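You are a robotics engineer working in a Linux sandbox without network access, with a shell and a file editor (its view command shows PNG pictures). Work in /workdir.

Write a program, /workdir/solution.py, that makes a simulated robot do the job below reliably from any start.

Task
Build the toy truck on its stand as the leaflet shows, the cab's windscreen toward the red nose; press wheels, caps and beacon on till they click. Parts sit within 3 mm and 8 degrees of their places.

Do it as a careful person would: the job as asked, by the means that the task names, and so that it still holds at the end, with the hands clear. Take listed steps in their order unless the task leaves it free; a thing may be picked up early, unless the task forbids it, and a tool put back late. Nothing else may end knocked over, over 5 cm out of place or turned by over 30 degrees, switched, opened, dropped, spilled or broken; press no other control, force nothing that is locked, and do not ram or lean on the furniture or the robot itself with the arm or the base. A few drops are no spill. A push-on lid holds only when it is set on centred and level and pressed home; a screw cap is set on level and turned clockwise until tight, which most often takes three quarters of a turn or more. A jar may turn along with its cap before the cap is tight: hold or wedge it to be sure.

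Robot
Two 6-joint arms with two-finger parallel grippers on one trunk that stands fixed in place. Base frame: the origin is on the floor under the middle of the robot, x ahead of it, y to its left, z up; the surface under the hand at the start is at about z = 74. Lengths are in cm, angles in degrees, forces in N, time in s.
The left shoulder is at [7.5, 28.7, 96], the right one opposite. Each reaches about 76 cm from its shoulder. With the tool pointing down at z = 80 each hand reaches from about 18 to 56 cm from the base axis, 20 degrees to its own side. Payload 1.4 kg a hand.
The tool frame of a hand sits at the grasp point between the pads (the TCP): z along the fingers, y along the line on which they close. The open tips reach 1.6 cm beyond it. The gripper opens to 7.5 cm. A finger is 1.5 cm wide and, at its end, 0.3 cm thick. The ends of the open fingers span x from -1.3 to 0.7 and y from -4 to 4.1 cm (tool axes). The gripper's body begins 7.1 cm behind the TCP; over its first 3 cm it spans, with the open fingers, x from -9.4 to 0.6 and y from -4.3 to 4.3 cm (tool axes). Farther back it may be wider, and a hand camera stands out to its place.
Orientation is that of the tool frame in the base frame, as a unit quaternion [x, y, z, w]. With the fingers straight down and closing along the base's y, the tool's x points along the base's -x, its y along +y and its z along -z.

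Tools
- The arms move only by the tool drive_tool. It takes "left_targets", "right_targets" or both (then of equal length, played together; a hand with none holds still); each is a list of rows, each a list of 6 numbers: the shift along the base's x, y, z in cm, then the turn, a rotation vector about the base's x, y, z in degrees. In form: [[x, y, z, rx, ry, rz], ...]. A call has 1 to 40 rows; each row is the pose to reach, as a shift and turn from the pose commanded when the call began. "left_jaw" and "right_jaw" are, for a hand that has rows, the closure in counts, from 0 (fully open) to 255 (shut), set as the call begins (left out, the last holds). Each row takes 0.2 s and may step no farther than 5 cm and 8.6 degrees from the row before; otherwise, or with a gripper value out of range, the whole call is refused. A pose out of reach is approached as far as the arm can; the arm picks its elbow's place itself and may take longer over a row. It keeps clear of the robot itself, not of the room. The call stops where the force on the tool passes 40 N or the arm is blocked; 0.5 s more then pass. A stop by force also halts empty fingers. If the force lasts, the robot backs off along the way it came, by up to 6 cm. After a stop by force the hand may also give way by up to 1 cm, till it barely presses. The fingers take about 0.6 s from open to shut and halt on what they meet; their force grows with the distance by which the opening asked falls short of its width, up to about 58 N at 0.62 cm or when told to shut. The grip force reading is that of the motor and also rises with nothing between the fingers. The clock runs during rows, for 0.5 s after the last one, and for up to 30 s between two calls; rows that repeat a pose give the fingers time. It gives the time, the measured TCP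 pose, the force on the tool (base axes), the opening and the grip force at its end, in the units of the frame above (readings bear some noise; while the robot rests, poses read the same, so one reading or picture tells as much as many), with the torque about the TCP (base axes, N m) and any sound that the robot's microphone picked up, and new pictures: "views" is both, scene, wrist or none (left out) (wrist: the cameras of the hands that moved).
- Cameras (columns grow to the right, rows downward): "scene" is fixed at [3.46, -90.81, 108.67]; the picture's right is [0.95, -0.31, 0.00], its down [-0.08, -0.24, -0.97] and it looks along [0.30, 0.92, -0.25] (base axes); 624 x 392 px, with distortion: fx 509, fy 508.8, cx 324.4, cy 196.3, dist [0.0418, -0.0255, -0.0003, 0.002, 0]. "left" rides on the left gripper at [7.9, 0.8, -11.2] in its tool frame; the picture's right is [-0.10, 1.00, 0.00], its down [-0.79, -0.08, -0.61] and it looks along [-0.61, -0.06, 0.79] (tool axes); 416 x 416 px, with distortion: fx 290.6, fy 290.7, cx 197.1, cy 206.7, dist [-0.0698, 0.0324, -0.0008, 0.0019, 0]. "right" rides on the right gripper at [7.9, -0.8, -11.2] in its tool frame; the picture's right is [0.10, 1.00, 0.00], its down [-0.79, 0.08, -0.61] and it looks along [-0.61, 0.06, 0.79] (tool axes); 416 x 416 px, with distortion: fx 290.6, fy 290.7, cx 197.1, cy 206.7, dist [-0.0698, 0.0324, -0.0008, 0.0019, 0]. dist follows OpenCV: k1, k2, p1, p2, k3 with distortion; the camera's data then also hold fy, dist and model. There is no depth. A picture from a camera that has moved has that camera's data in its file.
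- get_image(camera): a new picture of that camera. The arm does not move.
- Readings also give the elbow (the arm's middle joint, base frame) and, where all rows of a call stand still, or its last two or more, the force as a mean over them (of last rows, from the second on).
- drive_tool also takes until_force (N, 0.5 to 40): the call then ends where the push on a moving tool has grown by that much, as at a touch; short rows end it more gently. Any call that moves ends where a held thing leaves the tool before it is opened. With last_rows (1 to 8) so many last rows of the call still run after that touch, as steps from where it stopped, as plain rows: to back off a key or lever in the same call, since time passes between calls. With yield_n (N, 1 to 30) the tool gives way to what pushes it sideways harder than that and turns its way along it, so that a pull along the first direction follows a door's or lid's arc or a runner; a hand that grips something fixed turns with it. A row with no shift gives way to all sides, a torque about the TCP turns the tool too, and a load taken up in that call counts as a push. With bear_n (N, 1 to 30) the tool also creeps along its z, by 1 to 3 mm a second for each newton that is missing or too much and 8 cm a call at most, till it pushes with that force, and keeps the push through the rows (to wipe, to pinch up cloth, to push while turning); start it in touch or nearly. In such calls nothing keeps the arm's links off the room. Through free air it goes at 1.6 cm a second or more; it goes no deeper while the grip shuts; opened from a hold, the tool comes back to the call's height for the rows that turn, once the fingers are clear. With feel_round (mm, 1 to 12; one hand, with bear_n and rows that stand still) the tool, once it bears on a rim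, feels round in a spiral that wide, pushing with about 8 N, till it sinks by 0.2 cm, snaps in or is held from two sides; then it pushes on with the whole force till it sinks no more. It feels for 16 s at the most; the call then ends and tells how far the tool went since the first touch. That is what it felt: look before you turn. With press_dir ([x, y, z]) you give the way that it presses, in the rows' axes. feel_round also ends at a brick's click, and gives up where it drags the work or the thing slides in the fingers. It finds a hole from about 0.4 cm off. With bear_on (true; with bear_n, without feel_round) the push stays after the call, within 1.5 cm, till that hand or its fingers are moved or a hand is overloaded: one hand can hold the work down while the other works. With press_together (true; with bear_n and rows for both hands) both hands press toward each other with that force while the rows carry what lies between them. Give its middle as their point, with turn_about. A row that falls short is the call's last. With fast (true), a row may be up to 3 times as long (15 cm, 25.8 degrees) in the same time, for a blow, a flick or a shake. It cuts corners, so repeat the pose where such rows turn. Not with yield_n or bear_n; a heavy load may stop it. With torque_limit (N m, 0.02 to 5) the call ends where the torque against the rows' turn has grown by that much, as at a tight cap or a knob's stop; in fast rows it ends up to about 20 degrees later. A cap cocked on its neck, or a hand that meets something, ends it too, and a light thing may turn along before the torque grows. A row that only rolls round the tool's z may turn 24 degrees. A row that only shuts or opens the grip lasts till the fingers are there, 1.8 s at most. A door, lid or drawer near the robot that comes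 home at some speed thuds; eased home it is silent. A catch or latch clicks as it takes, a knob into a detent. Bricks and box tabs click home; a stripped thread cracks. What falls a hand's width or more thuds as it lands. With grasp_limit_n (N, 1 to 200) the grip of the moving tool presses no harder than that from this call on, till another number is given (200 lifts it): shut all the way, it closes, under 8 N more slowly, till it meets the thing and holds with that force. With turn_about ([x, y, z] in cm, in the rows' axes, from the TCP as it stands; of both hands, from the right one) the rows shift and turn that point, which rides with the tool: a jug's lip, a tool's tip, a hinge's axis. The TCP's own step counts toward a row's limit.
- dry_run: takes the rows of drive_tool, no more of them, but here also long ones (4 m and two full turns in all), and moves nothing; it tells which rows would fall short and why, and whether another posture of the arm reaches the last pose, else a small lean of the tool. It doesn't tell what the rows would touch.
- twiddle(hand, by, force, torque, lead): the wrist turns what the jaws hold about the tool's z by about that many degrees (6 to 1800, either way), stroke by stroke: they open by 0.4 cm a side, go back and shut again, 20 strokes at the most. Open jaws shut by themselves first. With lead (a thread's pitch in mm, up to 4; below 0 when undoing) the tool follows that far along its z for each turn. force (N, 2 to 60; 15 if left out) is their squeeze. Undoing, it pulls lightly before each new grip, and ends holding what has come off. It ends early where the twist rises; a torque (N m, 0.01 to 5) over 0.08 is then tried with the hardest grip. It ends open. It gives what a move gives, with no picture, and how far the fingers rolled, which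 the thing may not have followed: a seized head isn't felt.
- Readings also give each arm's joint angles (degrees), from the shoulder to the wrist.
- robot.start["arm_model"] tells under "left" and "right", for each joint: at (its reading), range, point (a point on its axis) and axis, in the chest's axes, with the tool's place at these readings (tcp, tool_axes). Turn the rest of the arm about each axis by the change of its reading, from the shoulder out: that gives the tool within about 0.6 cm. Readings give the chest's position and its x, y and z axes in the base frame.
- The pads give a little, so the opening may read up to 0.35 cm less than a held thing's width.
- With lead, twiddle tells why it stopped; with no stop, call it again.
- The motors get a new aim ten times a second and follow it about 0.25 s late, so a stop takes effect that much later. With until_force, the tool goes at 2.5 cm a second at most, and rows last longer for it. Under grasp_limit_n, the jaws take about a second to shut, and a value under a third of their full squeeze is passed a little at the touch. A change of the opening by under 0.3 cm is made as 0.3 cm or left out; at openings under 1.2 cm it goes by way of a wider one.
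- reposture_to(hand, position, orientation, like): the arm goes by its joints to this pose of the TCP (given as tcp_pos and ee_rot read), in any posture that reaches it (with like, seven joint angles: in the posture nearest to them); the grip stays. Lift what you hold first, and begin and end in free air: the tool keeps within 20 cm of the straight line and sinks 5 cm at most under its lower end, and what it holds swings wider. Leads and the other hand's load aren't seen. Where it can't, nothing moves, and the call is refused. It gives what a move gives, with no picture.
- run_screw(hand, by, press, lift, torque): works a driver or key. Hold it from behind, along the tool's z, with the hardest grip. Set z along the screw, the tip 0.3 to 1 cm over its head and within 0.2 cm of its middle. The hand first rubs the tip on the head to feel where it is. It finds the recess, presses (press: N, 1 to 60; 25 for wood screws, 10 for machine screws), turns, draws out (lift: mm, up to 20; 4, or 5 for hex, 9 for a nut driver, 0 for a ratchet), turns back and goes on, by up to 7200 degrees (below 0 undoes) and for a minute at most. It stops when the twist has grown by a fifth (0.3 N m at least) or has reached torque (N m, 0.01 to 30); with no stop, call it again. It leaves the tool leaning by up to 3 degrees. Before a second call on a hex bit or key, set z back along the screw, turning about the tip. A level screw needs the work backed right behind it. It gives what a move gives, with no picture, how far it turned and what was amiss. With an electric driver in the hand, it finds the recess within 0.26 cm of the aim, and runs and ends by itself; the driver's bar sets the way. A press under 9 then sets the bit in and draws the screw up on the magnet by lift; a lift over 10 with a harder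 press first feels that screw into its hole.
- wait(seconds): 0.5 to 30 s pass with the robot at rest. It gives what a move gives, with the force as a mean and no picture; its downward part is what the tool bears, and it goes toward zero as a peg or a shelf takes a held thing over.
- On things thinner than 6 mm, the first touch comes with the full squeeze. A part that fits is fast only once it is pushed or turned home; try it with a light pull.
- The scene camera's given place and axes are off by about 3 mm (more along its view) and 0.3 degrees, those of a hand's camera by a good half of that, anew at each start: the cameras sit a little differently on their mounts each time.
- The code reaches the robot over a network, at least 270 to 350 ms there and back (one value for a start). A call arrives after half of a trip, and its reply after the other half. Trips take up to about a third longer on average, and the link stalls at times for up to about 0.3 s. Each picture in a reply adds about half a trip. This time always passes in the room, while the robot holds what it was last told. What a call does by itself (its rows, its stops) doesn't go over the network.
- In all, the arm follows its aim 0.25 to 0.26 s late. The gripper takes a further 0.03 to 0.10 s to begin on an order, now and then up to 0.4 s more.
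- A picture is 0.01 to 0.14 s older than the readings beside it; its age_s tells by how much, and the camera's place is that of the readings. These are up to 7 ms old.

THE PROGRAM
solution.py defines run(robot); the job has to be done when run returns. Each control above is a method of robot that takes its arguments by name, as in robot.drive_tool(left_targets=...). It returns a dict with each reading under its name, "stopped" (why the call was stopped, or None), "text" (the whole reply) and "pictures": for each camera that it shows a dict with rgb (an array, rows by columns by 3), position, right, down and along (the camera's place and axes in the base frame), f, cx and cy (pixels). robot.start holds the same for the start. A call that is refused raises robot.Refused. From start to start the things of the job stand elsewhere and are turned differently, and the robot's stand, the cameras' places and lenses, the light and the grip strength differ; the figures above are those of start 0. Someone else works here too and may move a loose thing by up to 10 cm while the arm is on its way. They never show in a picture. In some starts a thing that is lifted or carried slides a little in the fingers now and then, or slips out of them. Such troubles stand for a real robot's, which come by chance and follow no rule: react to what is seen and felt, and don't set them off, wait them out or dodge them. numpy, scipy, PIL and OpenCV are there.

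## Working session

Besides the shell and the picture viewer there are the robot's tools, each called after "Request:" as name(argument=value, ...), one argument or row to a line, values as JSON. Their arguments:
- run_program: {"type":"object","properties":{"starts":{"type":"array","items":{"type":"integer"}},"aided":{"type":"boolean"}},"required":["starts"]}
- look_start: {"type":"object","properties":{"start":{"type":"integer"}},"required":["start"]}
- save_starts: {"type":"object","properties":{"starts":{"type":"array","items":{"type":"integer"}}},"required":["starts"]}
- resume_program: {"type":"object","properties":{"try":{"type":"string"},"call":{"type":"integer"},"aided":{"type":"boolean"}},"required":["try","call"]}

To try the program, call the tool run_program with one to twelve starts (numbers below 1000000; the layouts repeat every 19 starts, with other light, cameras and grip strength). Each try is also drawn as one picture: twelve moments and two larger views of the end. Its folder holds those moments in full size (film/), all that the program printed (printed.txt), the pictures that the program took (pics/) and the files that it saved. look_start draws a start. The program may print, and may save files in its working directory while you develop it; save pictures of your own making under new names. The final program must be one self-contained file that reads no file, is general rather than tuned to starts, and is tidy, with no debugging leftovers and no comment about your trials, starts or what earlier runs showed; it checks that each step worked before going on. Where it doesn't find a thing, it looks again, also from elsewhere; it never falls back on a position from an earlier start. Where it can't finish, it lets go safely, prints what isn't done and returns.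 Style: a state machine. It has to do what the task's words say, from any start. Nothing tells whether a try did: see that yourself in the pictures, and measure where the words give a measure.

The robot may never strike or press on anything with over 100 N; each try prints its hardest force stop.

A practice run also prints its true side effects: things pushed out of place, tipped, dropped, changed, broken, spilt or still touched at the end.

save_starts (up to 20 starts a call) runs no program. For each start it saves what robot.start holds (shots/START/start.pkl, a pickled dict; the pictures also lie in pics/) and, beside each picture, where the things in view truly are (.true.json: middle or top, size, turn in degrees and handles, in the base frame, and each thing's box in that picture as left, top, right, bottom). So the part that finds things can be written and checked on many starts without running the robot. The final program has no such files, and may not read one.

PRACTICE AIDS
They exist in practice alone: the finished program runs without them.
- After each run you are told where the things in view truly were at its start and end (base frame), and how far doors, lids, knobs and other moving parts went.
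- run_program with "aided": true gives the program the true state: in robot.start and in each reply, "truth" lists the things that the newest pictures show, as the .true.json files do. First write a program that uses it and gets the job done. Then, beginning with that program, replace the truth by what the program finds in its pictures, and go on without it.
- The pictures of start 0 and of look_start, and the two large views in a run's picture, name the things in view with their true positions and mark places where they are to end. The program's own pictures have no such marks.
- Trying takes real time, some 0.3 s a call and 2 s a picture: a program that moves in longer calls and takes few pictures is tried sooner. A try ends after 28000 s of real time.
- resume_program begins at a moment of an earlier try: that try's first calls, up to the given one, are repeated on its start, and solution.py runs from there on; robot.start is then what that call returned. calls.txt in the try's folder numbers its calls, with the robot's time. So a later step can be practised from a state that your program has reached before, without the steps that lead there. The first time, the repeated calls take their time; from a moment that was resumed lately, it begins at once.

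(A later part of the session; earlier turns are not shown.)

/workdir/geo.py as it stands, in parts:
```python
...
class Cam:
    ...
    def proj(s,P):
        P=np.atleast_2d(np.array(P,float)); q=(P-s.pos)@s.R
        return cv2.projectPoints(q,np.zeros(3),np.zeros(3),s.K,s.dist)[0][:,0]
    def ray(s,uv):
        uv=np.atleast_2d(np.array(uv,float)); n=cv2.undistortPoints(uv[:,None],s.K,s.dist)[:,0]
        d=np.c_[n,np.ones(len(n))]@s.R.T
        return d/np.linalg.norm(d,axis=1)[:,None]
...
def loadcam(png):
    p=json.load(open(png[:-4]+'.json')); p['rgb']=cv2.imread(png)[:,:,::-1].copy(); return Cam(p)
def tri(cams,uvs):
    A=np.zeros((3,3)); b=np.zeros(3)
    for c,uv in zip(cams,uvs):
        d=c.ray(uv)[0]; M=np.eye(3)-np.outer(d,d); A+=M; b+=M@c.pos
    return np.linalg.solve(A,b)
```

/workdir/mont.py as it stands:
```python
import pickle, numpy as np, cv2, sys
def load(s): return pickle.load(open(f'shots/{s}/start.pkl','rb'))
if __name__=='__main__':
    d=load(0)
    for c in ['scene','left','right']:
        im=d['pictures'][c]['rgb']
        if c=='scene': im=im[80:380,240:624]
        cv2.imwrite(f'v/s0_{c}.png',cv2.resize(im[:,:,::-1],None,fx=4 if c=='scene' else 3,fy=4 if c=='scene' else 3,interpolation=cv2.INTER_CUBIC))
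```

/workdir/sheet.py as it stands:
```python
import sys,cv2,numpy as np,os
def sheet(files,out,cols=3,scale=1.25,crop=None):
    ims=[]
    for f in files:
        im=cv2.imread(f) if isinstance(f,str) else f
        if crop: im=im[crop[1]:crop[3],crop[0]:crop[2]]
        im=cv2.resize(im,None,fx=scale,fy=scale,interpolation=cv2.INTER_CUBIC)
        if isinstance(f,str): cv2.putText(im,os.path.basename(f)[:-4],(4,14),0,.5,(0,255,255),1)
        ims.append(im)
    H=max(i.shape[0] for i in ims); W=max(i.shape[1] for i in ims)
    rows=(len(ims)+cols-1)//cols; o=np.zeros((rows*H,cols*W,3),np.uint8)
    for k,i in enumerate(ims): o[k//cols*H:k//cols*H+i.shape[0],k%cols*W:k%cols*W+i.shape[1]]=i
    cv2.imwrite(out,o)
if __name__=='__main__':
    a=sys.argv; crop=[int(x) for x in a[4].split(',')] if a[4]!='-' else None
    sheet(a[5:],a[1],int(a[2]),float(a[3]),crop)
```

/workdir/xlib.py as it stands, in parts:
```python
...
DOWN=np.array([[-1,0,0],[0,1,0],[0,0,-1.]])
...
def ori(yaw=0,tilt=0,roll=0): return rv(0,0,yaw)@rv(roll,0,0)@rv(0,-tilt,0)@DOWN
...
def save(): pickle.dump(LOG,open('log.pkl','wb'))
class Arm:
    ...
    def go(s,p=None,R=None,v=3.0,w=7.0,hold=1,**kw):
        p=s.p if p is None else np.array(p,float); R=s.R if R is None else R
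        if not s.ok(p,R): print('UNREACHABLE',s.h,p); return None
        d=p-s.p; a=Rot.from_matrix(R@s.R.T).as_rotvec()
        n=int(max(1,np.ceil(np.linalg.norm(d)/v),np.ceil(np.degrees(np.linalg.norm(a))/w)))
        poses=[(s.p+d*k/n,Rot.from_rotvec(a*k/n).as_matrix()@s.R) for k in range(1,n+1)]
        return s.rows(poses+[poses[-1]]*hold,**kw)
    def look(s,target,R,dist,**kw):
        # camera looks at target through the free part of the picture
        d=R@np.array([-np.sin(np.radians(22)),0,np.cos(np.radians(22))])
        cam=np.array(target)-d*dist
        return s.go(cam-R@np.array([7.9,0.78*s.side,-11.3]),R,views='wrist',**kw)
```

View /workdir/v/a.png

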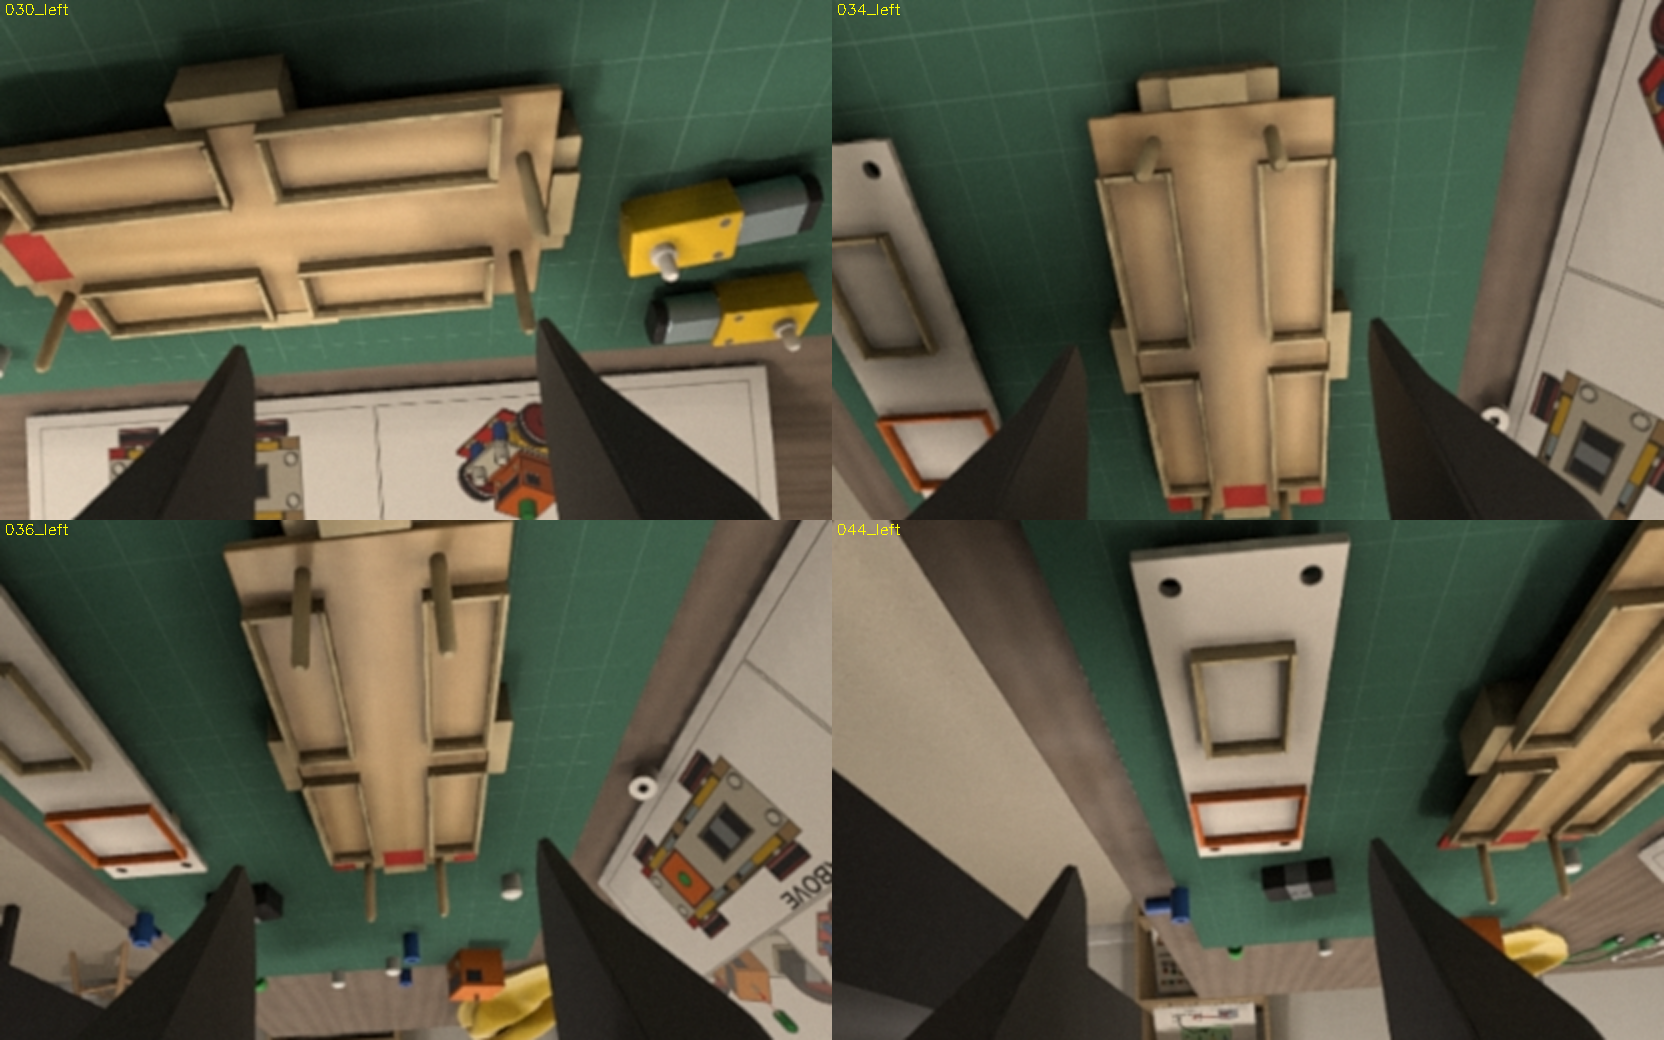

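View /workdir/v/b.png

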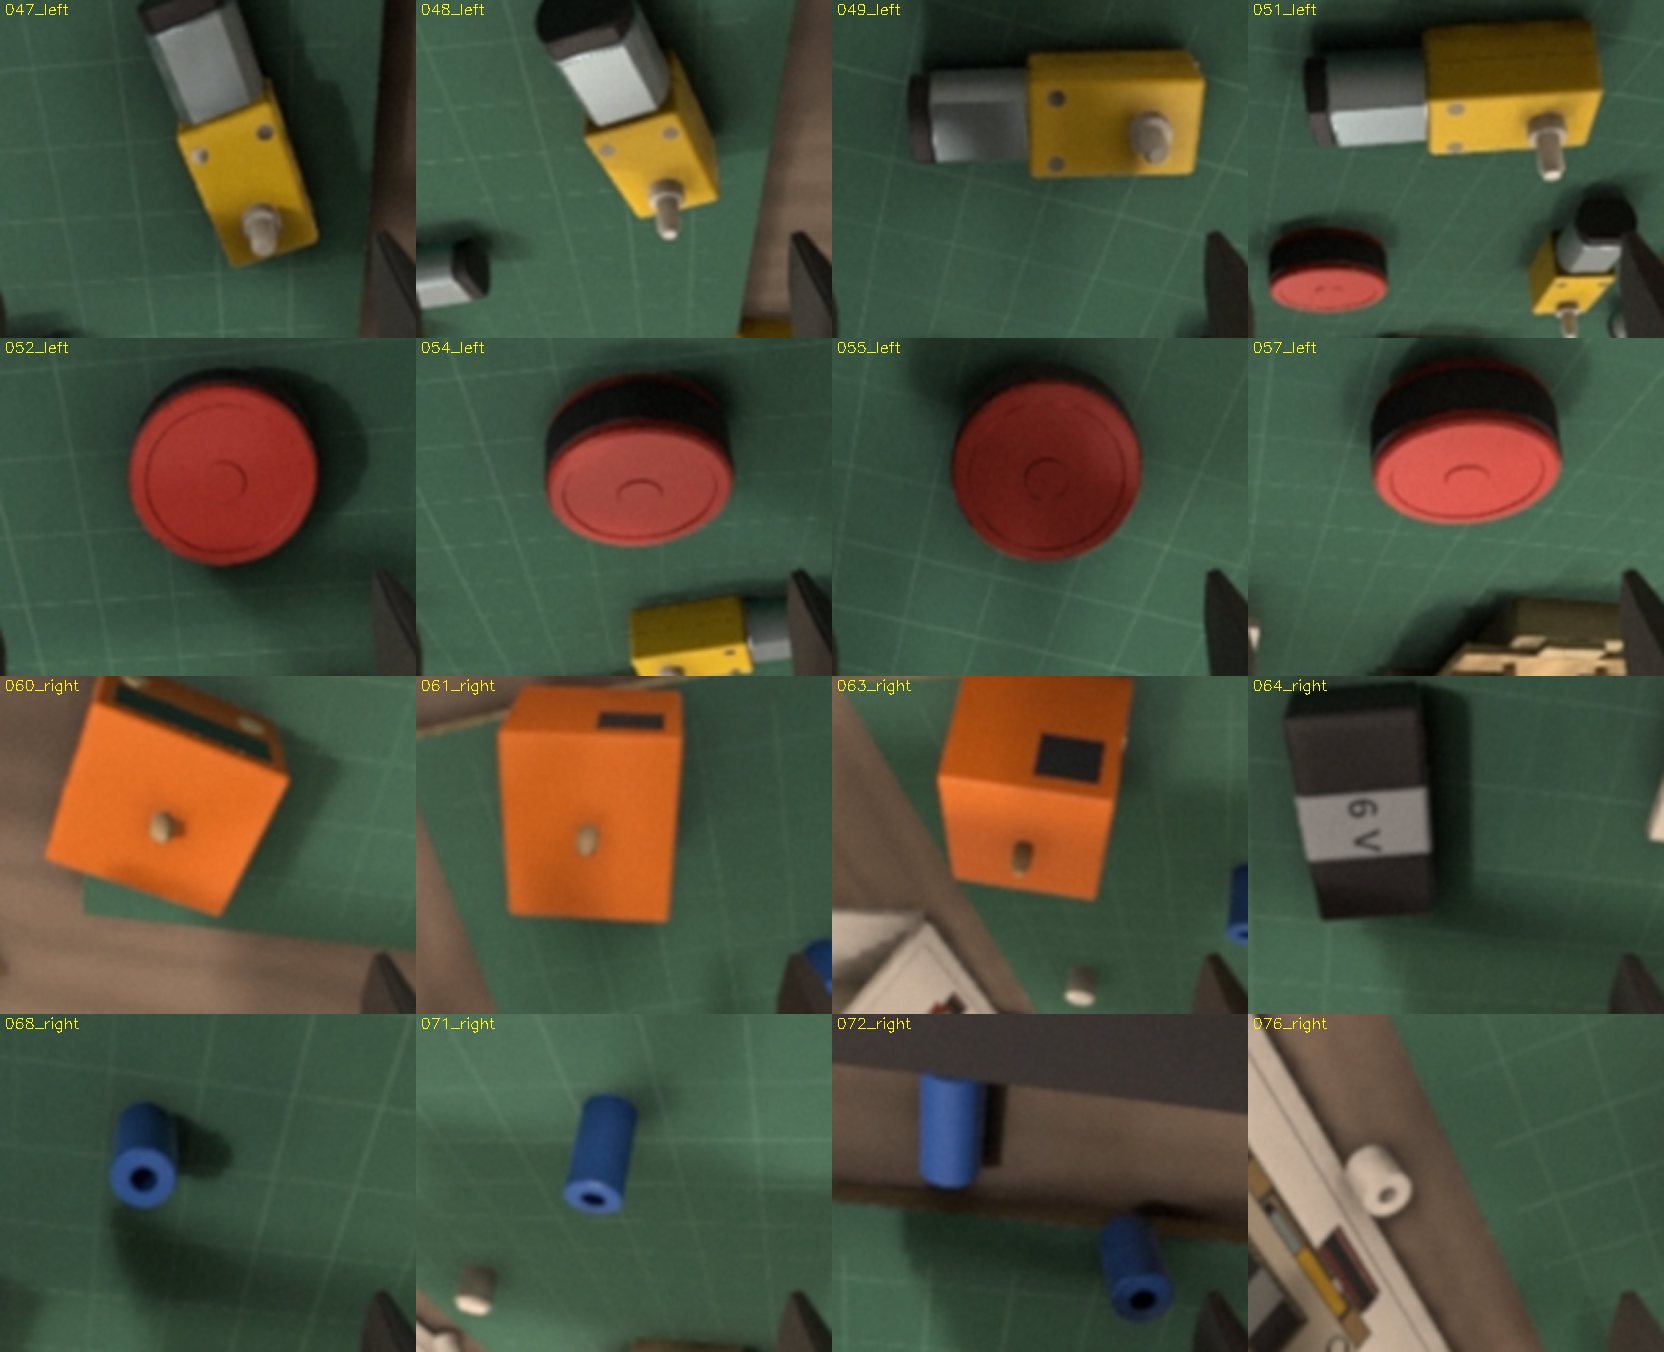

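```bash
cd /workdir; cat xlib.py > solution.py; cat >> solution.py <<'E'
def run(robot):
    L,Rr=Arm(robot,'left'),Arm(robot,'right')
    L.go([28,30,98],DOWN)
    Rr.go([35,-5,92],DOWN)
    L.look([37,-5,95],ori(-90,50),28)
    Rr.go(jaw=255,hold=4,views='wrist'); L.look([37,-5,95],ori(-90,55),25)
    Rr.go([35,-5,92],ori(90),views='wrist'); L.look([35,-5,95],ori(-90,50),30)
    Rr.go(jaw=0,hold=4,views='wrist'); L.look([35,-5,95],ori(-90,55),30)
    L.go([28,40,98],DOWN)
    Rr.go([44,-18,88],DOWN)
    for j in (50,100,150,200,230,255,0): Rr.go(jaw=j,hold=3,views='wrist')
    for k in range(3): Rr.go(hold=4)
    for ax in range(3):
        for d in [.1]*5+[-.1]*7+[.3]*2+[-.03]*3:
            p=Rr.p.copy(); p[ax]+=d; Rr.go(p,hold=1)
    for k in range(6):
        Rr.go([44,-18,88]+np.random.uniform(-5,5,3),ori(np.random.uniform(-30,60),np.random.uniform(0,30)),hold=0)
        Rr.go(hold=0);Rr.go(hold=4)
    save()
E
```

```text
(no output)
```

Request:
run_program(
  starts=[0],
  aided=true,
)

```text
start 0: the program ran to its end; ended at 140 s after 90 calls; force stops 0; side effects: none; picture: runs/005_start0/film.png
truly, at the start (base frame, cm): drive motor middle [36.8, 27.0, 76.7], turned -163.0 degrees; drive motor middle [45.0, 12.2, 76.7], turned 100.0 degrees; drive motor middle [55.2, 33.3, 75.6], turned 73.0 degrees; drive motor middle [50.2, 14.5, 76.7], turned -85.0 degrees; spacer middle [21.6, -25.3, 74.6], turned 93.0 degrees; spacer middle [23.7, -21.1, 76.2], turned 123.0 degrees; spacer middle [41.7, -39.2, 75.1], turned 164.0 degrees; spacer middle [42.7, -28.6, 76.2], turned -95.0 degrees; truck deck middle [29.0, -3.5, 76.6], turned -91.0 degrees; truck cab middle [48.2, -35.5, 77.3], turned 166.0 degrees; battery pack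 middle [31.9, -18.9, 75.9], turned 12.0 degrees; bottle cap wheel middle [26.7, 21.5, 75.9], turned -105.0 degrees; bottle cap wheel middle [24.2, 11.0, 75.9], turned 102.0 degrees; bottle cap wheel middle [36.5, 34.7, 74.8], turned -60.0 degrees; bottle cap wheel middle [35.8, 16.0, 75.9], turned -90.0 degrees; post cap middle [55.7, -9.7, 74.9], turned 34.0 degrees
truly, at the end (base frame, cm): drive motor middle [36.8, 27.0, 76.7], turned -163.0 degrees; drive motor middle [45.0, 12.2, 76.7], turned 100.0 degrees; drive motor middle [55.2, 33.3, 75.6], turned 73.0 degrees; drive motor middle [50.2, 14.5, 76.7], turned -85.0 degrees; spacer middle [21.6, -25.3, 74.6], turned 93.0 degrees; spacer middle [23.7, -21.1, 76.2], turned 123.0 degrees; spacer middle [41.7, -39.2, 75.1], turned 164.0 degrees; spacer middle [42.7, -28.6, 76.2], turned -95.0 degrees; truck deck middle [29.0, -3.5, 76.6], turned -91.0 degrees; truck cab middle [48.2, -35.5, 77.3], turned 166.0 degrees; battery pack middle [31.9, -18.9, 75.9], turned 12.0 degrees; bottle cap wheel middle [26.7, 21.5, 75.9], turned -105.0 degrees; bottle cap wheel middle [24.2, 11.0, 75.9], turned 102.0 degrees; bottle cap wheel middle [36.5, 34.7, 74.8], turned -60.0 degrees; bottle cap wheel middle [35.8, 16.0, 75.9], turned -90.0 degrees; post cap middle [55.7, -9.7, 74.9], turned 34.0 degrees
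50.7 ] real 1.2
77 right t 118.4 cmd [ 43.83 -16.61  89.02] err [ 0.1 -0.1  0. ] [  3.12  -1.39 -53.15] F [-2.8, -2.0, -1.3] w 7.51 stop None dq [-2.33 -8.33 13.28 -5.31 -0.4  50.92] real 0.4
78 right t 120.2 cmd [ 43.83 -16.61  89.02] err [ 0.1 -0.1  0. ] [  3.12  -1.39 -53.15] F [-2.9, -1.4, -0.2] w 7.51 stop None dq [-2.33 -8.33 13.28 -5.31 -0.4  50.92] real 0.9
79 right t 122.0 cmd [ 39.   -14.81  84.77] err [-0.09 -0.13 -0.11] [ 13.46   0.5  -51.82] F [2.6, 0.5, -0.3] w 7.51 stop None dq [-4.64 -5.26  8.86 -3.7  -1.6  49.02] real 0.7
80 right t 123.0 cmd [ 39.   -14.81  84.77] err [-0.12 -0.16 -0.1 ] [ 13.45   0.38 -51.81] F [1.7, 1.5, -0.5] w 7.51 stop None dq [-4.63 -5.41  9.04 -3.81 -1.51 49.02] real 0.4
81 right t 124.9 cmd [ 39.   -14.81  84.77] err [-0.12 -0.16 -0.1 ] [ 13.45   0.38 -51.81] F [2.0, 1.0, -0.5] w 7.51 stop None dq [-4.63 -5.41  9.04 -3.81 -1.51 49.02] real 0.6
82 right t 126.3 cmd [ 39.06 -17.88  88.14] err [ 0.05  0.05 -0.34] [ 10.62  -2.69 -51.63] F [-0.1, -0.1, -1.0] w 7.51 stop None dq [-3.52 -6.43 10.28 -4.47 -1.14 49.26] real 0.8
83 right t 127.3 cmd [ 39.06 -17.88  88.14] err [ 0.02  0.05 -0.24] [ 10.66  -2.59 -51.89] F [-0.1, 1.3, -0.9] w 7.51 stop None dq [-3.54 -6.54 10.17 -4.17 -1.21 49.5 ] real 0.4
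84 right t 129.1 cmd [ 39.06 -17.88  88.14] err [ 0.03  0.05 -0.23] [ 10.66  -2.59 -51.89] F [0.2, 0.7, -0.7] w 7.51 stop None dq [-3.55 -6.53 10.13 -4.14 -1.21 49.5 ] real 0.6
85 right t 131.7 cmd [ 41.63 -13.43  92.86] err [ 0.01 -0.24  0.08] [ 14.48   9.83 -50.86] F [-4.5, -1.9, -1.0] w 7.51 stop None dq [-6.09 -1.8   3.51 -1.37 -1.66 48.01] real 0.9
86 right t 132.8 cmd [ 41.63 -13.43  92.86] err [ 0.04 -0.22  0.1 ] [ 14.48   9.83 -50.86] F [-2.3, -0.9, -0.4] w 7.51 stop None dq [-6.07 -1.74  3.37 -1.3  -1.66 48.03] real 0.6
87 right t 134.6 cmd [ 41.63 -13.43  92.86] err [ 0.05 -0.21  0.1 ] [ 14.48   9.83 -50.86] F [-2.3, -1.2, -0.5] w 7.51 stop None dq [-6.06 -1.71  3.34 -1.29 -1.66 48.04] real 0.6
88 right t 136.8 cmd [ 42.34 -15.73  83.89] err [-0.04 -0.03  0.14] [ 24.5   -3.39 -47.05] F [0.1, 0.1, 1.7] w 7.51 stop None dq [-3.97 -5.31  9.3  -4.73 -2.26 49.44] real 0.8
89 right t 137.8 cmd [ 42.34 -15.73  83.89] err [-0.05 -0.03  0.13] [ 24.4   -3.27 -47.09] F [-0.1, 0.1, 2.4] w 7.51 stop None dq [-3.97 -5.23  9.15 -4.5  -2.27 49.46] real 0.4
90 right t 139.6 cmd [ 42.34 -15.73  83.89] err [-0.06 -0.03  0.12] [ 24.4   -3.27 -47.09] F [0.1, -0.7, 1.7] w 7.51 stop None dq [-3.97 -5.23  9.18 -4.53 -2.27 49.46] real 0.6
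```

```bash
cd /workdir; python3 - <<'E'
import pickle,numpy as np
from xlib import *
L=pickle.load(open('runs/005_start0/log.pkl','rb'))
for i in (0,1,2,3,4,5,6,7):
    print(i+1,[l for l in L[i]['r']['text'].split('\n') if not l.startswith(('left_','right_','chest','clock','truth'))], L[i]['r']['right_tcp_pos'],L[i]['r']['right_joint angles'])
print([ (l['r']['right_grip_width'],l['r']['right_finger_force']) for l in L[11:18]])
for i in range(18,72):
    r=L[i]['r']; p=np.array(r['right_tcp_pos']); R=Rot.from_quat(r['right_ee_rot']).as_matrix()
    if i==18: R0=R
    print(i+1,L[i]['cmd'][0]-[44,-18,88],p-[44,-18,88],np.array(r['right_joint angles'])[[0,1,3,4,5,6]],r['right_ft_force'])
E
p=runs/005_start0/pics; python3 sheet.py v/a.png 3 1.4 - $(ls $p/*left.png | sed -n '2,5p') $(ls $p/*right.png | sed -n '2p;7p')
```

```text
1 ["left joints allow a turn about the tool's z of: [120.0, -120.0]"] [28.8, -16.67, 98.19] [26.0, 6.9, 0.0, 96.8, 76.5, 89.8, 25.7]
2 ["right joints allow a turn about the tool's z of: [80.0, -160.0]"] [34.68, -5.23, 92.06] [36.7, 33.1, 0.0, 75.4, 72.0, 89.7, 36.2]
3 ["left joints allow a turn about the tool's z of: [60.0, -180.0]"] [34.7, -5.23, 92.07] [36.7, 33.1, 0.0, 75.4, 72.0, 89.7, 36.2]
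4 ["right joints allow a turn about the tool's z of: [80.0, -50.0]"] [34.85, -5.12, 92.0] [36.7, 33.1, 0.0, 75.4, 71.5, 89.8, 36.3]
5 ["left joints allow a turn about the tool's z of: [60.0, -180.0]"] [34.86, -5.12, 92.0] [36.8, 33.1, 0.0, 75.4, 71.5, 89.8, 36.3]
6 ['right hand out of reach, approached as far as the arm can: row 6 (row 6: the arm would meet the other arm; short by 0.1 cm and 5.0 degrees)', "right joints allow a turn about the tool's z of: [120.0, 0.0]"] [34.97, -4.99, 92.03] [40.3, 36.0, 0.0, 70.7, 73.4, 89.9, 4.1]
7 ["left joints allow a turn about the tool's z of: [50.0, -190.0]"] [34.96, -4.98, 92.03] [40.3, 36.0, 0.0, 70.7, 73.4, 89.9, 4.1]
8 ["right joints allow a turn about the tool's z of: [120.0, -120.0]"] [34.98, -5.0, 92.02] [40.3, 36.1, 0.0, 70.7, 73.4, 89.9, 3.9]
[(5.99, 0.1), (4.59, 0.0), (3.1, 0.0), (1.59, 0.0), (0.81, 0.1), (0.0, 44.2), (7.51, 0.0)]
19 [0. 0. 0.] [ 0.1  -0.13 -0.03] [11.5 34.8 82.  63.3 89.7 64.7] [1.5, -0.2, 1.0]
20 [0. 0. 0.] [ 0.09 -0.13 -0.03] [11.5 34.8 82.1 63.3 89.7 64.7] [2.0, 0.6, -0.1]
21 [0. 0. 0.] [ 0.09 -0.13 -0.03] [11.5 34.8 82.1 63.3 89.7 64.7] [1.0, -0.2, 0.0]
22 [0.1 0.  0. ] [ 0.09 -0.13 -0.03] [11.5 34.8 82.1 63.3 89.7 64.7] [1.3, 0.9, 0.8]
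23 [0.2 0.  0. ] [ 0.3  -0.11  0.01] [11.4 35.  81.6 63.4 89.7 64.7] [-0.3, 0.6, 0.6]
24 [0.3 0.  0. ] [ 0.29 -0.11  0.  ] [11.4 35.  81.6 63.4 89.7 64.7] [-0.6, -0.1, 0.7]
25 [0.4 0.  0. ] [ 0.4  -0.12  0.04] [11.4 35.2 81.1 63.6 89.7 64.7] [-3.1, -1.4, 0.7]
26 [0.5 0.  0. ] [ 0.42 -0.11  0.  ] [11.4 35.3 81.1 63.6 89.7 64.7] [-3.5, -1.4, -0.1]
27 [0.4 0.  0. ] [ 0.43 -0.09  0.02] [11.4 35.3 81.1 63.6 89.7 64.7] [-3.2, 0.5, -1.0]
28 [0.3 0.  0. ] [ 0.39 -0.05  0.02] [11.5 35.3 81.1 63.5 89.7 64.7] [1.1, 0.8, -0.1]
29 [0.2 0.  0. ] [ 0.14 -0.09 -0.09] [11.5 35.1 81.7 63.5 89.7 64.7] [2.6, 0.3, -0.2]
30 [0.1 0.  0. ] [-0.03 -0.09 -0.1 ] [11.5 34.9 82.1 63.5 89.7 64.7] [2.8, 0.4, 0.4]
31 [0. 0. 0.] [-0.12 -0.11 -0.08] [11.5 34.7 82.4 63.4 89.7 64.7] [3.4, 0.2, 0.3]
32 [-0.1  0.   0. ] [-0.2  -0.1  -0.08] [11.6 34.5 82.6 63.3 89.7 64.7] [4.1, -0.2, -0.7]
33 [-0.2  0.   0. ] [-0.3  -0.06 -0.08] [11.7 34.4 82.9 63.2 89.7 64.7] [2.8, 1.0, 0.2]
34 [0.1 0.  0. ] [ 0.06 -0.02  0.1 ] [11.6 34.6 82.1 63.3 89.7 64.7] [-3.6, -1.0, -0.8]
35 [0.4 0.  0. ] [0.4  0.09 0.08] [11.7 35.4 80.9 63.6 89.7 64.7] [-3.4, -1.3, -0.4]
36 [0.37 0.   0.  ] [ 0.32  0.02 -0.01] [11.6 35.3 81.2 63.6 89.7 64.7] [1.7, 0.0, 0.6]
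37 [0.34 0.   0.  ] [ 0.31  0.02 -0.01] [11.6 35.3 81.2 63.6 89.7 64.7] [0.0, -0.2, 0.3]
38 [0.31 0.   0.  ] [ 0.15 -0.06 -0.11] [11.5 35.2 81.6 63.5 89.7 64.7] [2.8, 0.0, -0.6]
39 [0.31 0.1  0.  ] [ 0.24  0.   -0.06] [11.6 35.3 81.3 63.6 89.7 64.7] [-1.3, -0.1, -0.9]
40 [0.31 0.2  0.  ] [ 0.2   0.1  -0.05] [11.8 35.3 81.3 63.6 89.7 64.8] [-1.5, 0.1, 0.6]
41 [0.31 0.3  0.  ] [ 0.24  0.21 -0.04] [11.9 35.3 81.3 63.6 89.7 64.9] [-1.4, -0.5, -0.8]
42 [0.31 0.4  0.  ] [ 0.21  0.26 -0.02] [12.  35.3 81.3 63.6 89.7 65. ] [-1.8, -0.6, -0.2]
43 [0.31 0.5  0.  ] [0.24 0.37 0.  ] [12.1 35.3 81.1 63.6 89.7 65.1] [-3.2, -1.8, -1.2]
44 [0.31 0.4  0.  ] [0.29 0.29 0.01] [11.9 35.3 81.1 63.6 89.7 65.1] [-2.4, -0.5, -0.8]
45 [0.31 0.3  0.  ] [0.3  0.29 0.01] [11.9 35.3 81.1 63.6 89.7 65.1] [-3.4, 0.2, -0.2]
46 [0.31 0.2  0.  ] [0.34 0.15 0.05] [11.8 35.3 81.1 63.6 89.7 65.1] [0.3, 0.5, 0.6]
47 [0.31 0.1  0.  ] [0.35 0.09 0.03] [11.7 35.3 81.1 63.6 89.7 65.1] [0.4, 0.6, -0.2]
48 [0.31 0.   0.  ] [ 0.3  -0.04 -0.05] [11.5 35.3 81.4 63.6 89.7 65. ] [1.9, 0.6, 0.4]
49 [ 0.31 -0.1   0.  ] [ 0.22 -0.12 -0.13] [11.4 35.2 81.5 63.6 89.7 64.9] [2.0, 1.2, 0.1]
50 [ 0.31 -0.2   0.  ] [ 0.27 -0.24 -0.11] [11.3 35.2 81.5 63.6 89.7 64.8] [1.0, 0.5, 0.0]
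51 [0.31 0.1  0.  ] [ 0.18 -0.02 -0.08] [11.6 35.2 81.5 63.6 89.7 64.8] [0.7, 0.0, -0.5]
52 [0.31 0.4  0.  ] [ 0.24  0.26 -0.02] [11.9 35.3 81.2 63.6 89.7 65. ] [-1.4, -0.9, -0.5]
53 [0.31 0.37 0.  ] [ 0.25  0.26 -0.02] [11.9 35.3 81.2 63.6 89.7 65. ] [-2.1, -1.3, -0.1]
54 [0.31 0.34 0.  ] [ 0.25  0.26 -0.01] [11.9 35.3 81.2 63.6 89.7 65. ] [-2.0, -1.0, 0.2]
55 [0.31 0.31 0.  ] [ 0.26  0.24 -0.01] [11.9 35.3 81.2 63.6 89.7 65. ] [-0.7, -0.8, 0.8]
56 [0.31 0.31 0.1 ] [0.26 0.21 0.02] [11.8 35.3 81.1 63.7 89.7 65. ] [-1.6, -0.2, -0.4]
57 [0.31 0.31 0.2 ] [0.19 0.22 0.07] [11.9 35.2 81.2 63.8 89.7 65. ] [1.7, -0.3, -1.1]
58 [0.31 0.31 0.3 ] [0.2 0.2 0.1] [11.8 35.2 81.1 63.9 89.7 65. ] [-0.2, -0.4, -1.1]
59 [0.31 0.31 0.4 ] [0.2  0.18 0.12] [11.8 35.2 81.1 63.9 89.7 65. ] [-0.1, -0.1, -1.7]
60 [0.31 0.31 0.5 ] [0.26 0.2  0.31] [11.9 35.2 80.7 64.3 89.7 65. ] [0.2, 0.5, -1.3]
61 [0.31 0.31 0.4 ] [0.28 0.22 0.32] [11.9 35.2 80.6 64.3 89.7 65. ] [0.3, -0.9, -0.5]
62 [0.31 0.31 0.3 ] [0.28 0.22 0.32] [11.9 35.2 80.6 64.3 89.7 65. ] [0.1, -0.7, -0.3]
63 [0.31 0.31 0.2 ] [0.3  0.18 0.3 ] [11.8 35.2 80.6 64.3 89.7 65. ] [-2.9, -0.4, -0.2]
64 [0.31 0.31 0.1 ] [0.2  0.21 0.15] [11.9 35.2 81.  64.  89.7 65. ] [0.5, 0.9, 0.6]
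65 [0.31 0.31 0.  ] [0.2  0.22 0.11] [11.9 35.3 80.9 64.1 89.7 65. ] [-3.1, -1.0, 0.3]
66 [ 0.31  0.31 -0.1 ] [0.27 0.26 0.01] [11.9 35.4 80.9 63.8 89.7 65. ] [-2.8, -2.2, 0.4]
67 [ 0.31  0.31 -0.2 ] [ 0.33  0.29 -0.1 ] [11.9 35.6 80.9 63.7 89.7 65. ] [-2.5, -0.3, 0.9]
68 [0.31 0.31 0.1 ] [ 0.28  0.24 -0.02] [11.9 35.5 80.9 63.8 89.7 65. ] [0.3, -0.1, -0.6]
69 [0.31 0.31 0.4 ] [0.34 0.31 0.28] [12.  35.4 80.3 64.5 89.7 65. ] [0.2, 0.1, -0.5]
70 [0.31 0.31 0.37] [0.34 0.31 0.29] [12.  35.4 80.3 64.5 89.7 65. ] [1.1, 0.8, -1.1]
71 [0.31 0.31 0.34] [0.28 0.27 0.28] [11.9 35.3 80.4 64.4 89.7 65. ] [0.6, 0.3, -0.8]
72 [0.31 0.31 0.31] [0.28 0.27 0.29] [11.9 35.3 80.5 64.4 89.7 65. ] [1.4, -0.2, -0.2]
```

View /workdir/v/a.png

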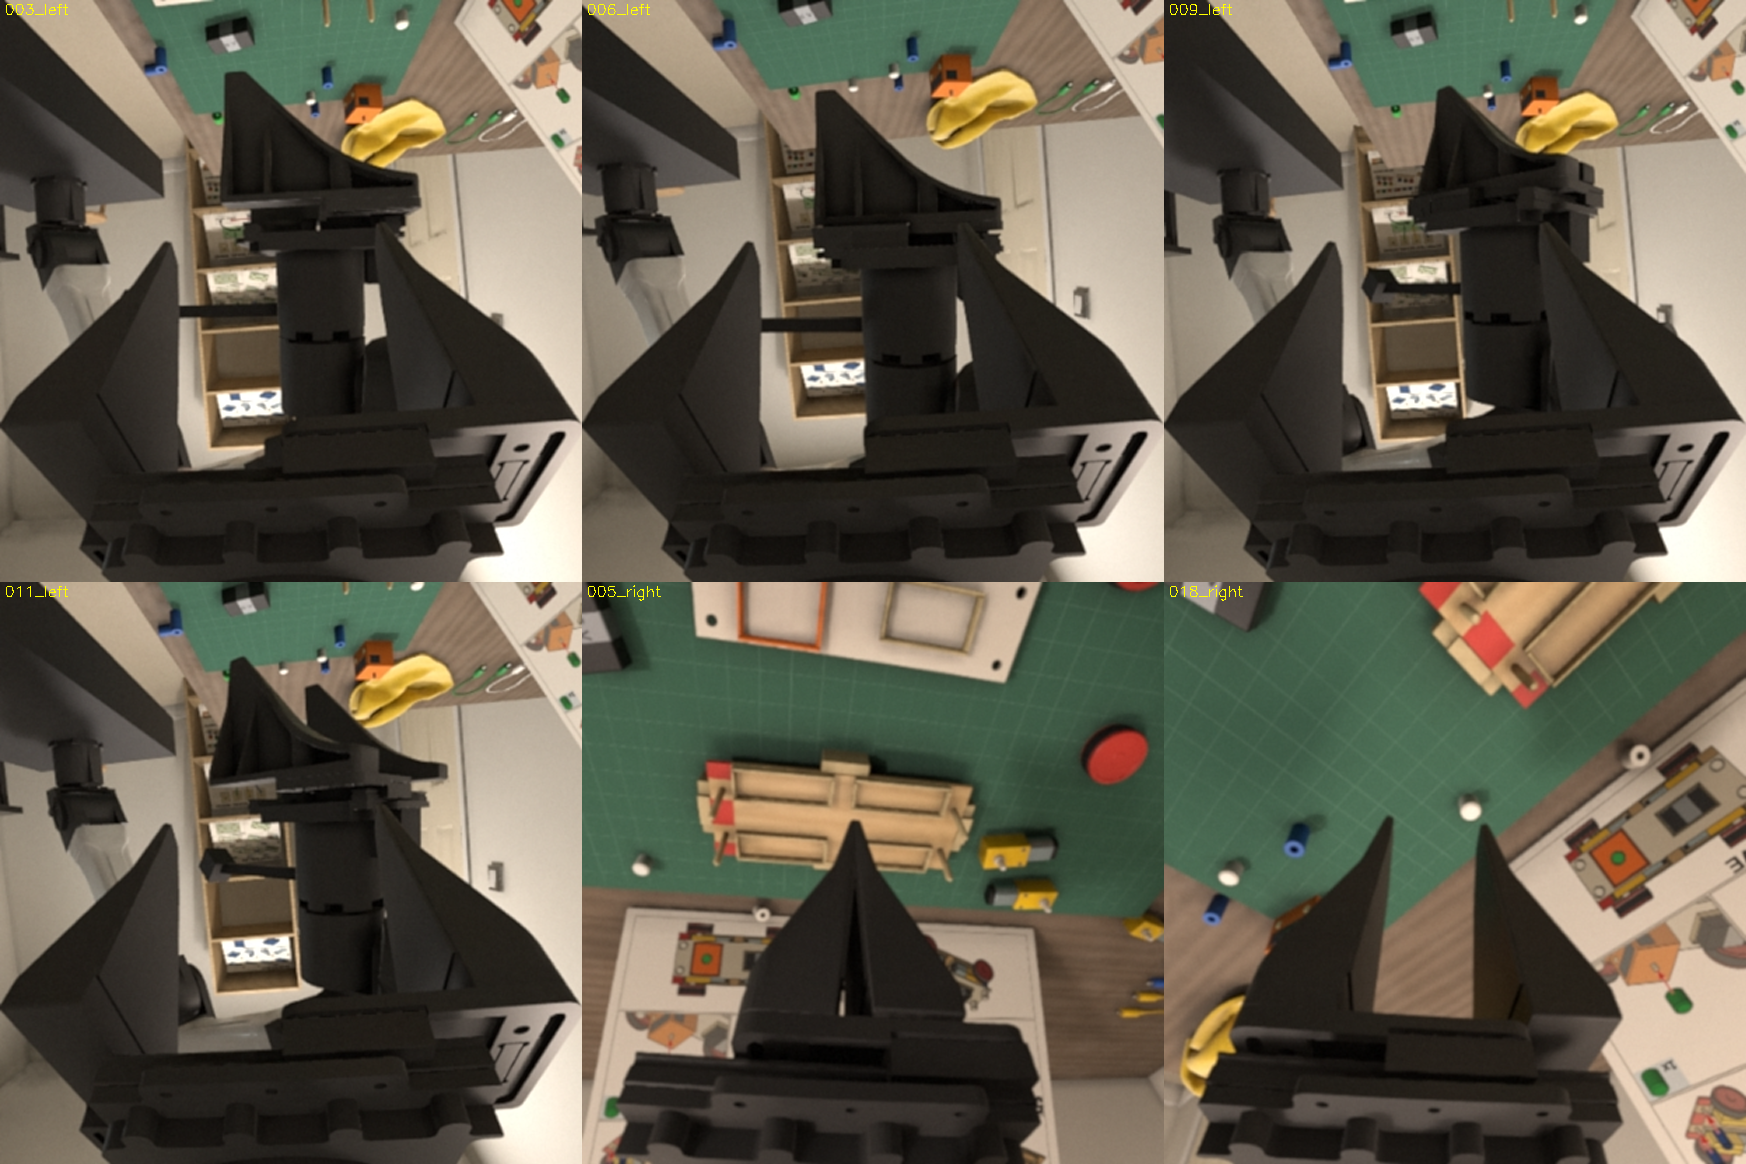

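```bash
cd /workdir; cat > g1.py <<'E'
from geo import *
L=pickle.load(open('runs/005_start0/log.pkl','rb'))
def tool(r,h): return np.array(r[h+'_tcp_pos']),Rot.from_quat(r[h+'_ee_rot']).as_matrix()
# closed right gripper seen by left camera
e=L[4]; c=Cam(e['pics']['left']); p,R=tool(e['r'],'right')
uv=(np.array([[818,92],[836,91],[870,125],[905,160],[935,182],[965,195],[999,200],[999,250],[815,200],[815,250],[862,268],[957,268],[862,400],[955,400],[762,325]])-[582,0])/1.4
d=c.ray(uv); n=R[:,1]; P=c.pos+d*(((p-c.pos)@n)/(d@n))[:,None]; print((P-p)@R)
# own camera
for i in (3,11,13,14,15,17):
    e=L[i]; c=Cam(e['pics']['right']); p,R=tool(e['r'],'right'); g=c.rgb.astype(float).mean(2)
    print('w',e['r']['right_grip_width'])
    if i==3:
        uv=(np.array([[856,822],[850,826],[838,860],[800,910],[760,960],[740,1010],[862,826],[872,865],[905,915],[945,965],[965,1015]])-[582,582])/1.4
        d=c.ray(uv); n=R[:,0]; P=c.pos+d*(((p+.5*n-c.pos)@n)/(d@n))[:,None]; print((P-p)@R)
    print(c.proj([p,p+R@[.3,0,1.6],p+R@[-.6,0,1.6]]))
# robot's platform from scene pictures
c=loadcam('shots/0/pics/000_scene.png'); c2=loadcam('shots/3/pics/000_scene.png'); c3=loadcam('shots/1/pics/000_scene.png'); c4=loadcam('shots/4/pics/000_scene.png')
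print(tri([c,c2,c3,c4],[[306,287],[961-624,728-392],[928-624,262],[287,1050-784]]), tri([c,c2,c4],[[307,335],[961-624,776-392],[289,1090-784]]))
E
python3 g1.py
```

```text
[[  0.763   0.      2.509]
 [ -0.329   0.      2.436]
 [ -2.183  -0.      0.163]
 [ -4.074   0.     -2.137]
 [ -5.727  -0.     -3.614]
 [ -7.421  -0.     -4.548]
 [ -9.386  -0.     -5.028]
 [ -9.156  -0.     -7.97 ]
 [  1.521  -0.     -3.961]
 [  1.797   0.     -6.967]
 [ -0.953   0.     -8.311]
 [ -6.602   0.     -8.815]
 [ -0.232  -0.    -16.392]
 [ -5.887  -0.    -16.803]
 [  5.546  -0.    -11.265]]
w 0.0
[[ 0.5   -0.177  1.238]
 [ 0.5   -0.387  0.932]
 [ 0.5   -0.729 -1.131]
 [ 0.5   -1.642 -3.48 ]
 [ 0.5   -2.369 -5.23 ]
 [ 0.5   -2.536 -6.558]
 [ 0.5    0.036  0.999]
 [ 0.5    0.327 -1.252]
 [ 0.5    1.161 -3.384]
 [ 0.5    1.98  -5.025]
 [ 0.5    2.192 -6.372]]
[[198.335 194.196]
 [198.803 171.432]
 [197.091 185.979]]
w 5.99
[[198.925 193.425]
 [199.373 170.71 ]
 [197.617 185.297]]
w 3.1
[[198.316 192.48 ]
 [198.81  169.825]
 [197.063 184.475]]
w 1.59
[[198.46  192.572]
 [198.939 169.914]
 [197.189 184.556]]
w 0.81
[[198.451 192.547]
 [198.924 169.847]
 [197.177 184.484]]
w 7.51
[[198.432 193.001]
 [198.889 170.312]
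 [197.164 184.937]]
[ 16.821 -41.739  85.204] [ 15.964 -45.825  82.059]
```

```bash
cd /workdir; cat > c1.py <<'E'
from mont import *
np.set_printoptions(precision=2,suppress=True,linewidth=200)
H=np.zeros((700,900,3),np.float64); N=np.zeros((700,900))
for s in range(19):
    d=load(s); out=[]
    for h in ('left','right'):
        im=cv2.GaussianBlur(d['pictures'][h]['rgb'].astype(np.float32),(0,0),.8)
        lg=np.log(im+4); a=lg[...,0]-lg[...,1]; b=lg[...,2]-lg[...,1]
        m=(a<-.2)&(im[...,1]>40)&(b<.1)&(b>-.6)
        ref=np.median(im[m],0); a0,b0=np.median(a[m]),np.median(b[m])
        fing=im[250:280,60:90].reshape(-1,3)
        out.append(f"{ref} a{a0:.2f} b{b0:.2f} n{m.sum():6d} fing{np.median(fing,0)} noise {np.std((d['pictures'][h]['rgb']-im)[250:280,60:90]):.1f}")
        g=np.hypot(cv2.Sobel(im,-1,1,0),cv2.Sobel(im,-1,0,1)).max(2)
        k=(g<45)&(im.max(2)>35); k[210:]=False
        x=np.clip(((a-a0-.5)*300+400).astype(int),0,899)[k]; y=np.clip(((b-b0-.25)*200+400).astype(int),0,699)[k]
        np.add.at(H,(y,x),im[k]); np.add.at(N,(y,x),1)
    print(s,' | '.join(out))
o=(H/np.maximum(N,1)[...,None]); o[N==0]=255
o=o[...,::-1].astype(np.uint8).copy()
for v in np.arange(-1,1.6,.5): cv2.putText(o,f'{v}',(int(v*300+400),690),0,.4,(0,0,0)); cv2.line(o,(int(v*300+400),670),(int(v*300+400),680),(0,0,0))
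for v in np.arange(-1.5,1.4,.5): cv2.putText(o,f'{v}',(0,int(v*200+400)),0,.4,(0,0,0))
cv2.imwrite('v/a.png',o)
E
python3 c1.py
```

```text
0 [55.52 81.21 63.48] a-0.36 b-0.23 n 42541 fing[31.57 28.84 24.8 ] noise 0.7 | [69.76 99.21 76.94] a-0.33 b-0.25 n 60105 fing[41.51 35.48 28.92] noise 0.8
1 [ 72.77 109.45 101.34] a-0.40 b-0.08 n 33365 fing[37.49 35.94 38.61] noise 0.8 | [ 65.98 100.25  87.56] a-0.41 b-0.13 n 55678 fing[36.87 34.06 32.31] noise 1.1
2 [54.2  84.72 73.39] a-0.43 b-0.14 n 52195 fing[27.38 26.7  26.2 ] noise 0.8 | [64.62 97.29 82.83] a-0.39 b-0.15 n 53086 fing[36.78 33.37 30.79] noise 1.1
3 [63.6  96.33 80.97] a-0.40 b-0.16 n 52175 fing[42.29 40.75 39.37] noise 1.5 | [ 74.46 113.19  94.73] a-0.40 b-0.17 n 59372 fing[44.54 41.16 37.38] noise 2.1
4 [63.   91.71 75.64] a-0.36 b-0.18 n 39909 fing[38.32 35.59 33.63] noise 1.4 | [ 93.56 134.04 111.74] a-0.36 b-0.18 n 61361 fing[58.77 52.38 47.61] noise 1.5
5 [56.25 87.86 79.47] a-0.42 b-0.10 n 28894 fing[28.07 27.19 27.71] noise 0.9 | [ 64.64 100.8   91.22] a-0.44 b-0.10 n 32360 fing[34.32 33.7  33.43] noise 1.5
6 [ 76.61 116.4   97.15] a-0.40 b-0.17 n 39525 fing[37.71 36.23 33.81] noise 1.4 | [53.99 81.65 64.61] a-0.40 b-0.22 n 12527 fing[42.43 38.06 29.71] noise 1.3
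7 [42.58 64.99 53.46] a-0.40 b-0.18 n 48404 fing[24.03 22.52 21.1 ] noise 0.6 | [60.88 95.02 80.92] a-0.42 b-0.15 n 53094 fing[37.57 35.73 33.07] noise 1.4
8 [ 66.65 102.08  84.69] a-0.41 b-0.18 n 35278 fing[31.25 30.57 28.56] noise 0.8 | [53.09 79.11 65.28] a-0.38 b-0.18 n 19367 fing[38.19 34.51 29.92] noise 1.0
9 [ 68.18 106.93  88.17] a-0.44 b-0.19 n 30372 fing[38.9  38.93 36.72] noise 0.8 | [ 80.57 119.49  97.41] a-0.39 b-0.20 n 13282 fing[50.94 45.12 36.96] noise 1.6
10 [54.57 83.31 68.74] a-0.40 b-0.18 n 51481 fing[26.56 25.68 24.74] noise 0.6 | [65.93 96.34 78.39] a-0.36 b-0.20 n 62859 fing[38.34 33.38 29.01] noise 0.9
11 [ 68.32 101.13  84.95] a-0.37 b-0.17 n 29101 fing[31.85 29.27 27.77] noise 0.7 | [ 72.99 104.29  86.62] a-0.34 b-0.18 n 16008 fing[56.19 48.33 42.11] noise 2.0
12 [ 72.49 111.55  95.52] a-0.41 b-0.15 n 39705 fing[37.73 37.13 36.67] noise 1.0 | [59.13 87.93 71.62] a-0.38 b-0.19 n 23657 fing[39.06 35.43 30.85] noise 1.2
13 [54.07 87.62 77.4 ] a-0.47 b-0.12 n 30986 fing[27.91 28.95 30.11] noise 1.1 | [58.65 93.79 81.12] a-0.45 b-0.14 n 23214 fing[37.18 36.23 32.01] noise 1.6
14 [54.59 79.63 62.58] a-0.36 b-0.23 n 33165 fing[35.45 32.56 29.83] noise 0.7 | [ 81.26 117.43  93.25] a-0.35 b-0.22 n 46823 fing[45.06 39.97 33.86] noise 1.8
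15 [62.18 95.88 79.42] a-0.43 b-0.18 n 29463 fing[30.93 31.39 29.78] noise 0.6 | [ 69.29 102.55  82.38] a-0.39 b-0.21 n 55626 fing[41.86 38.35 32.76] noise 1.5
16 [ 77.95 113.6   87.88] a-0.36 b-0.25 n 28813 fing[42.68 38.74 33.24] noise 0.7 | [59.33 86.48 64.92] a-0.37 b-0.28 n 14453 fing[50.54 44.67 34.26] noise 1.0
17 [47.01 69.84 55.19] a-0.38 b-0.22 n 29398 fing[24.52 23.04 20.29] noise 1.5 | [65.67 96.28 76.29] a-0.37 b-0.22 n 43064 fing[38.62 35.11 29.77] noise 1.6
18 [47.73 72.21 57.84] a-0.38 b-0.21 n 44780 fing[23.12 21.41 19.57] noise 0.5 | [ 68.33 102.35  84.63] a-0.39 b-0.18 n 52560 fing[40.65 37.01 33.46] noise 2.3
```

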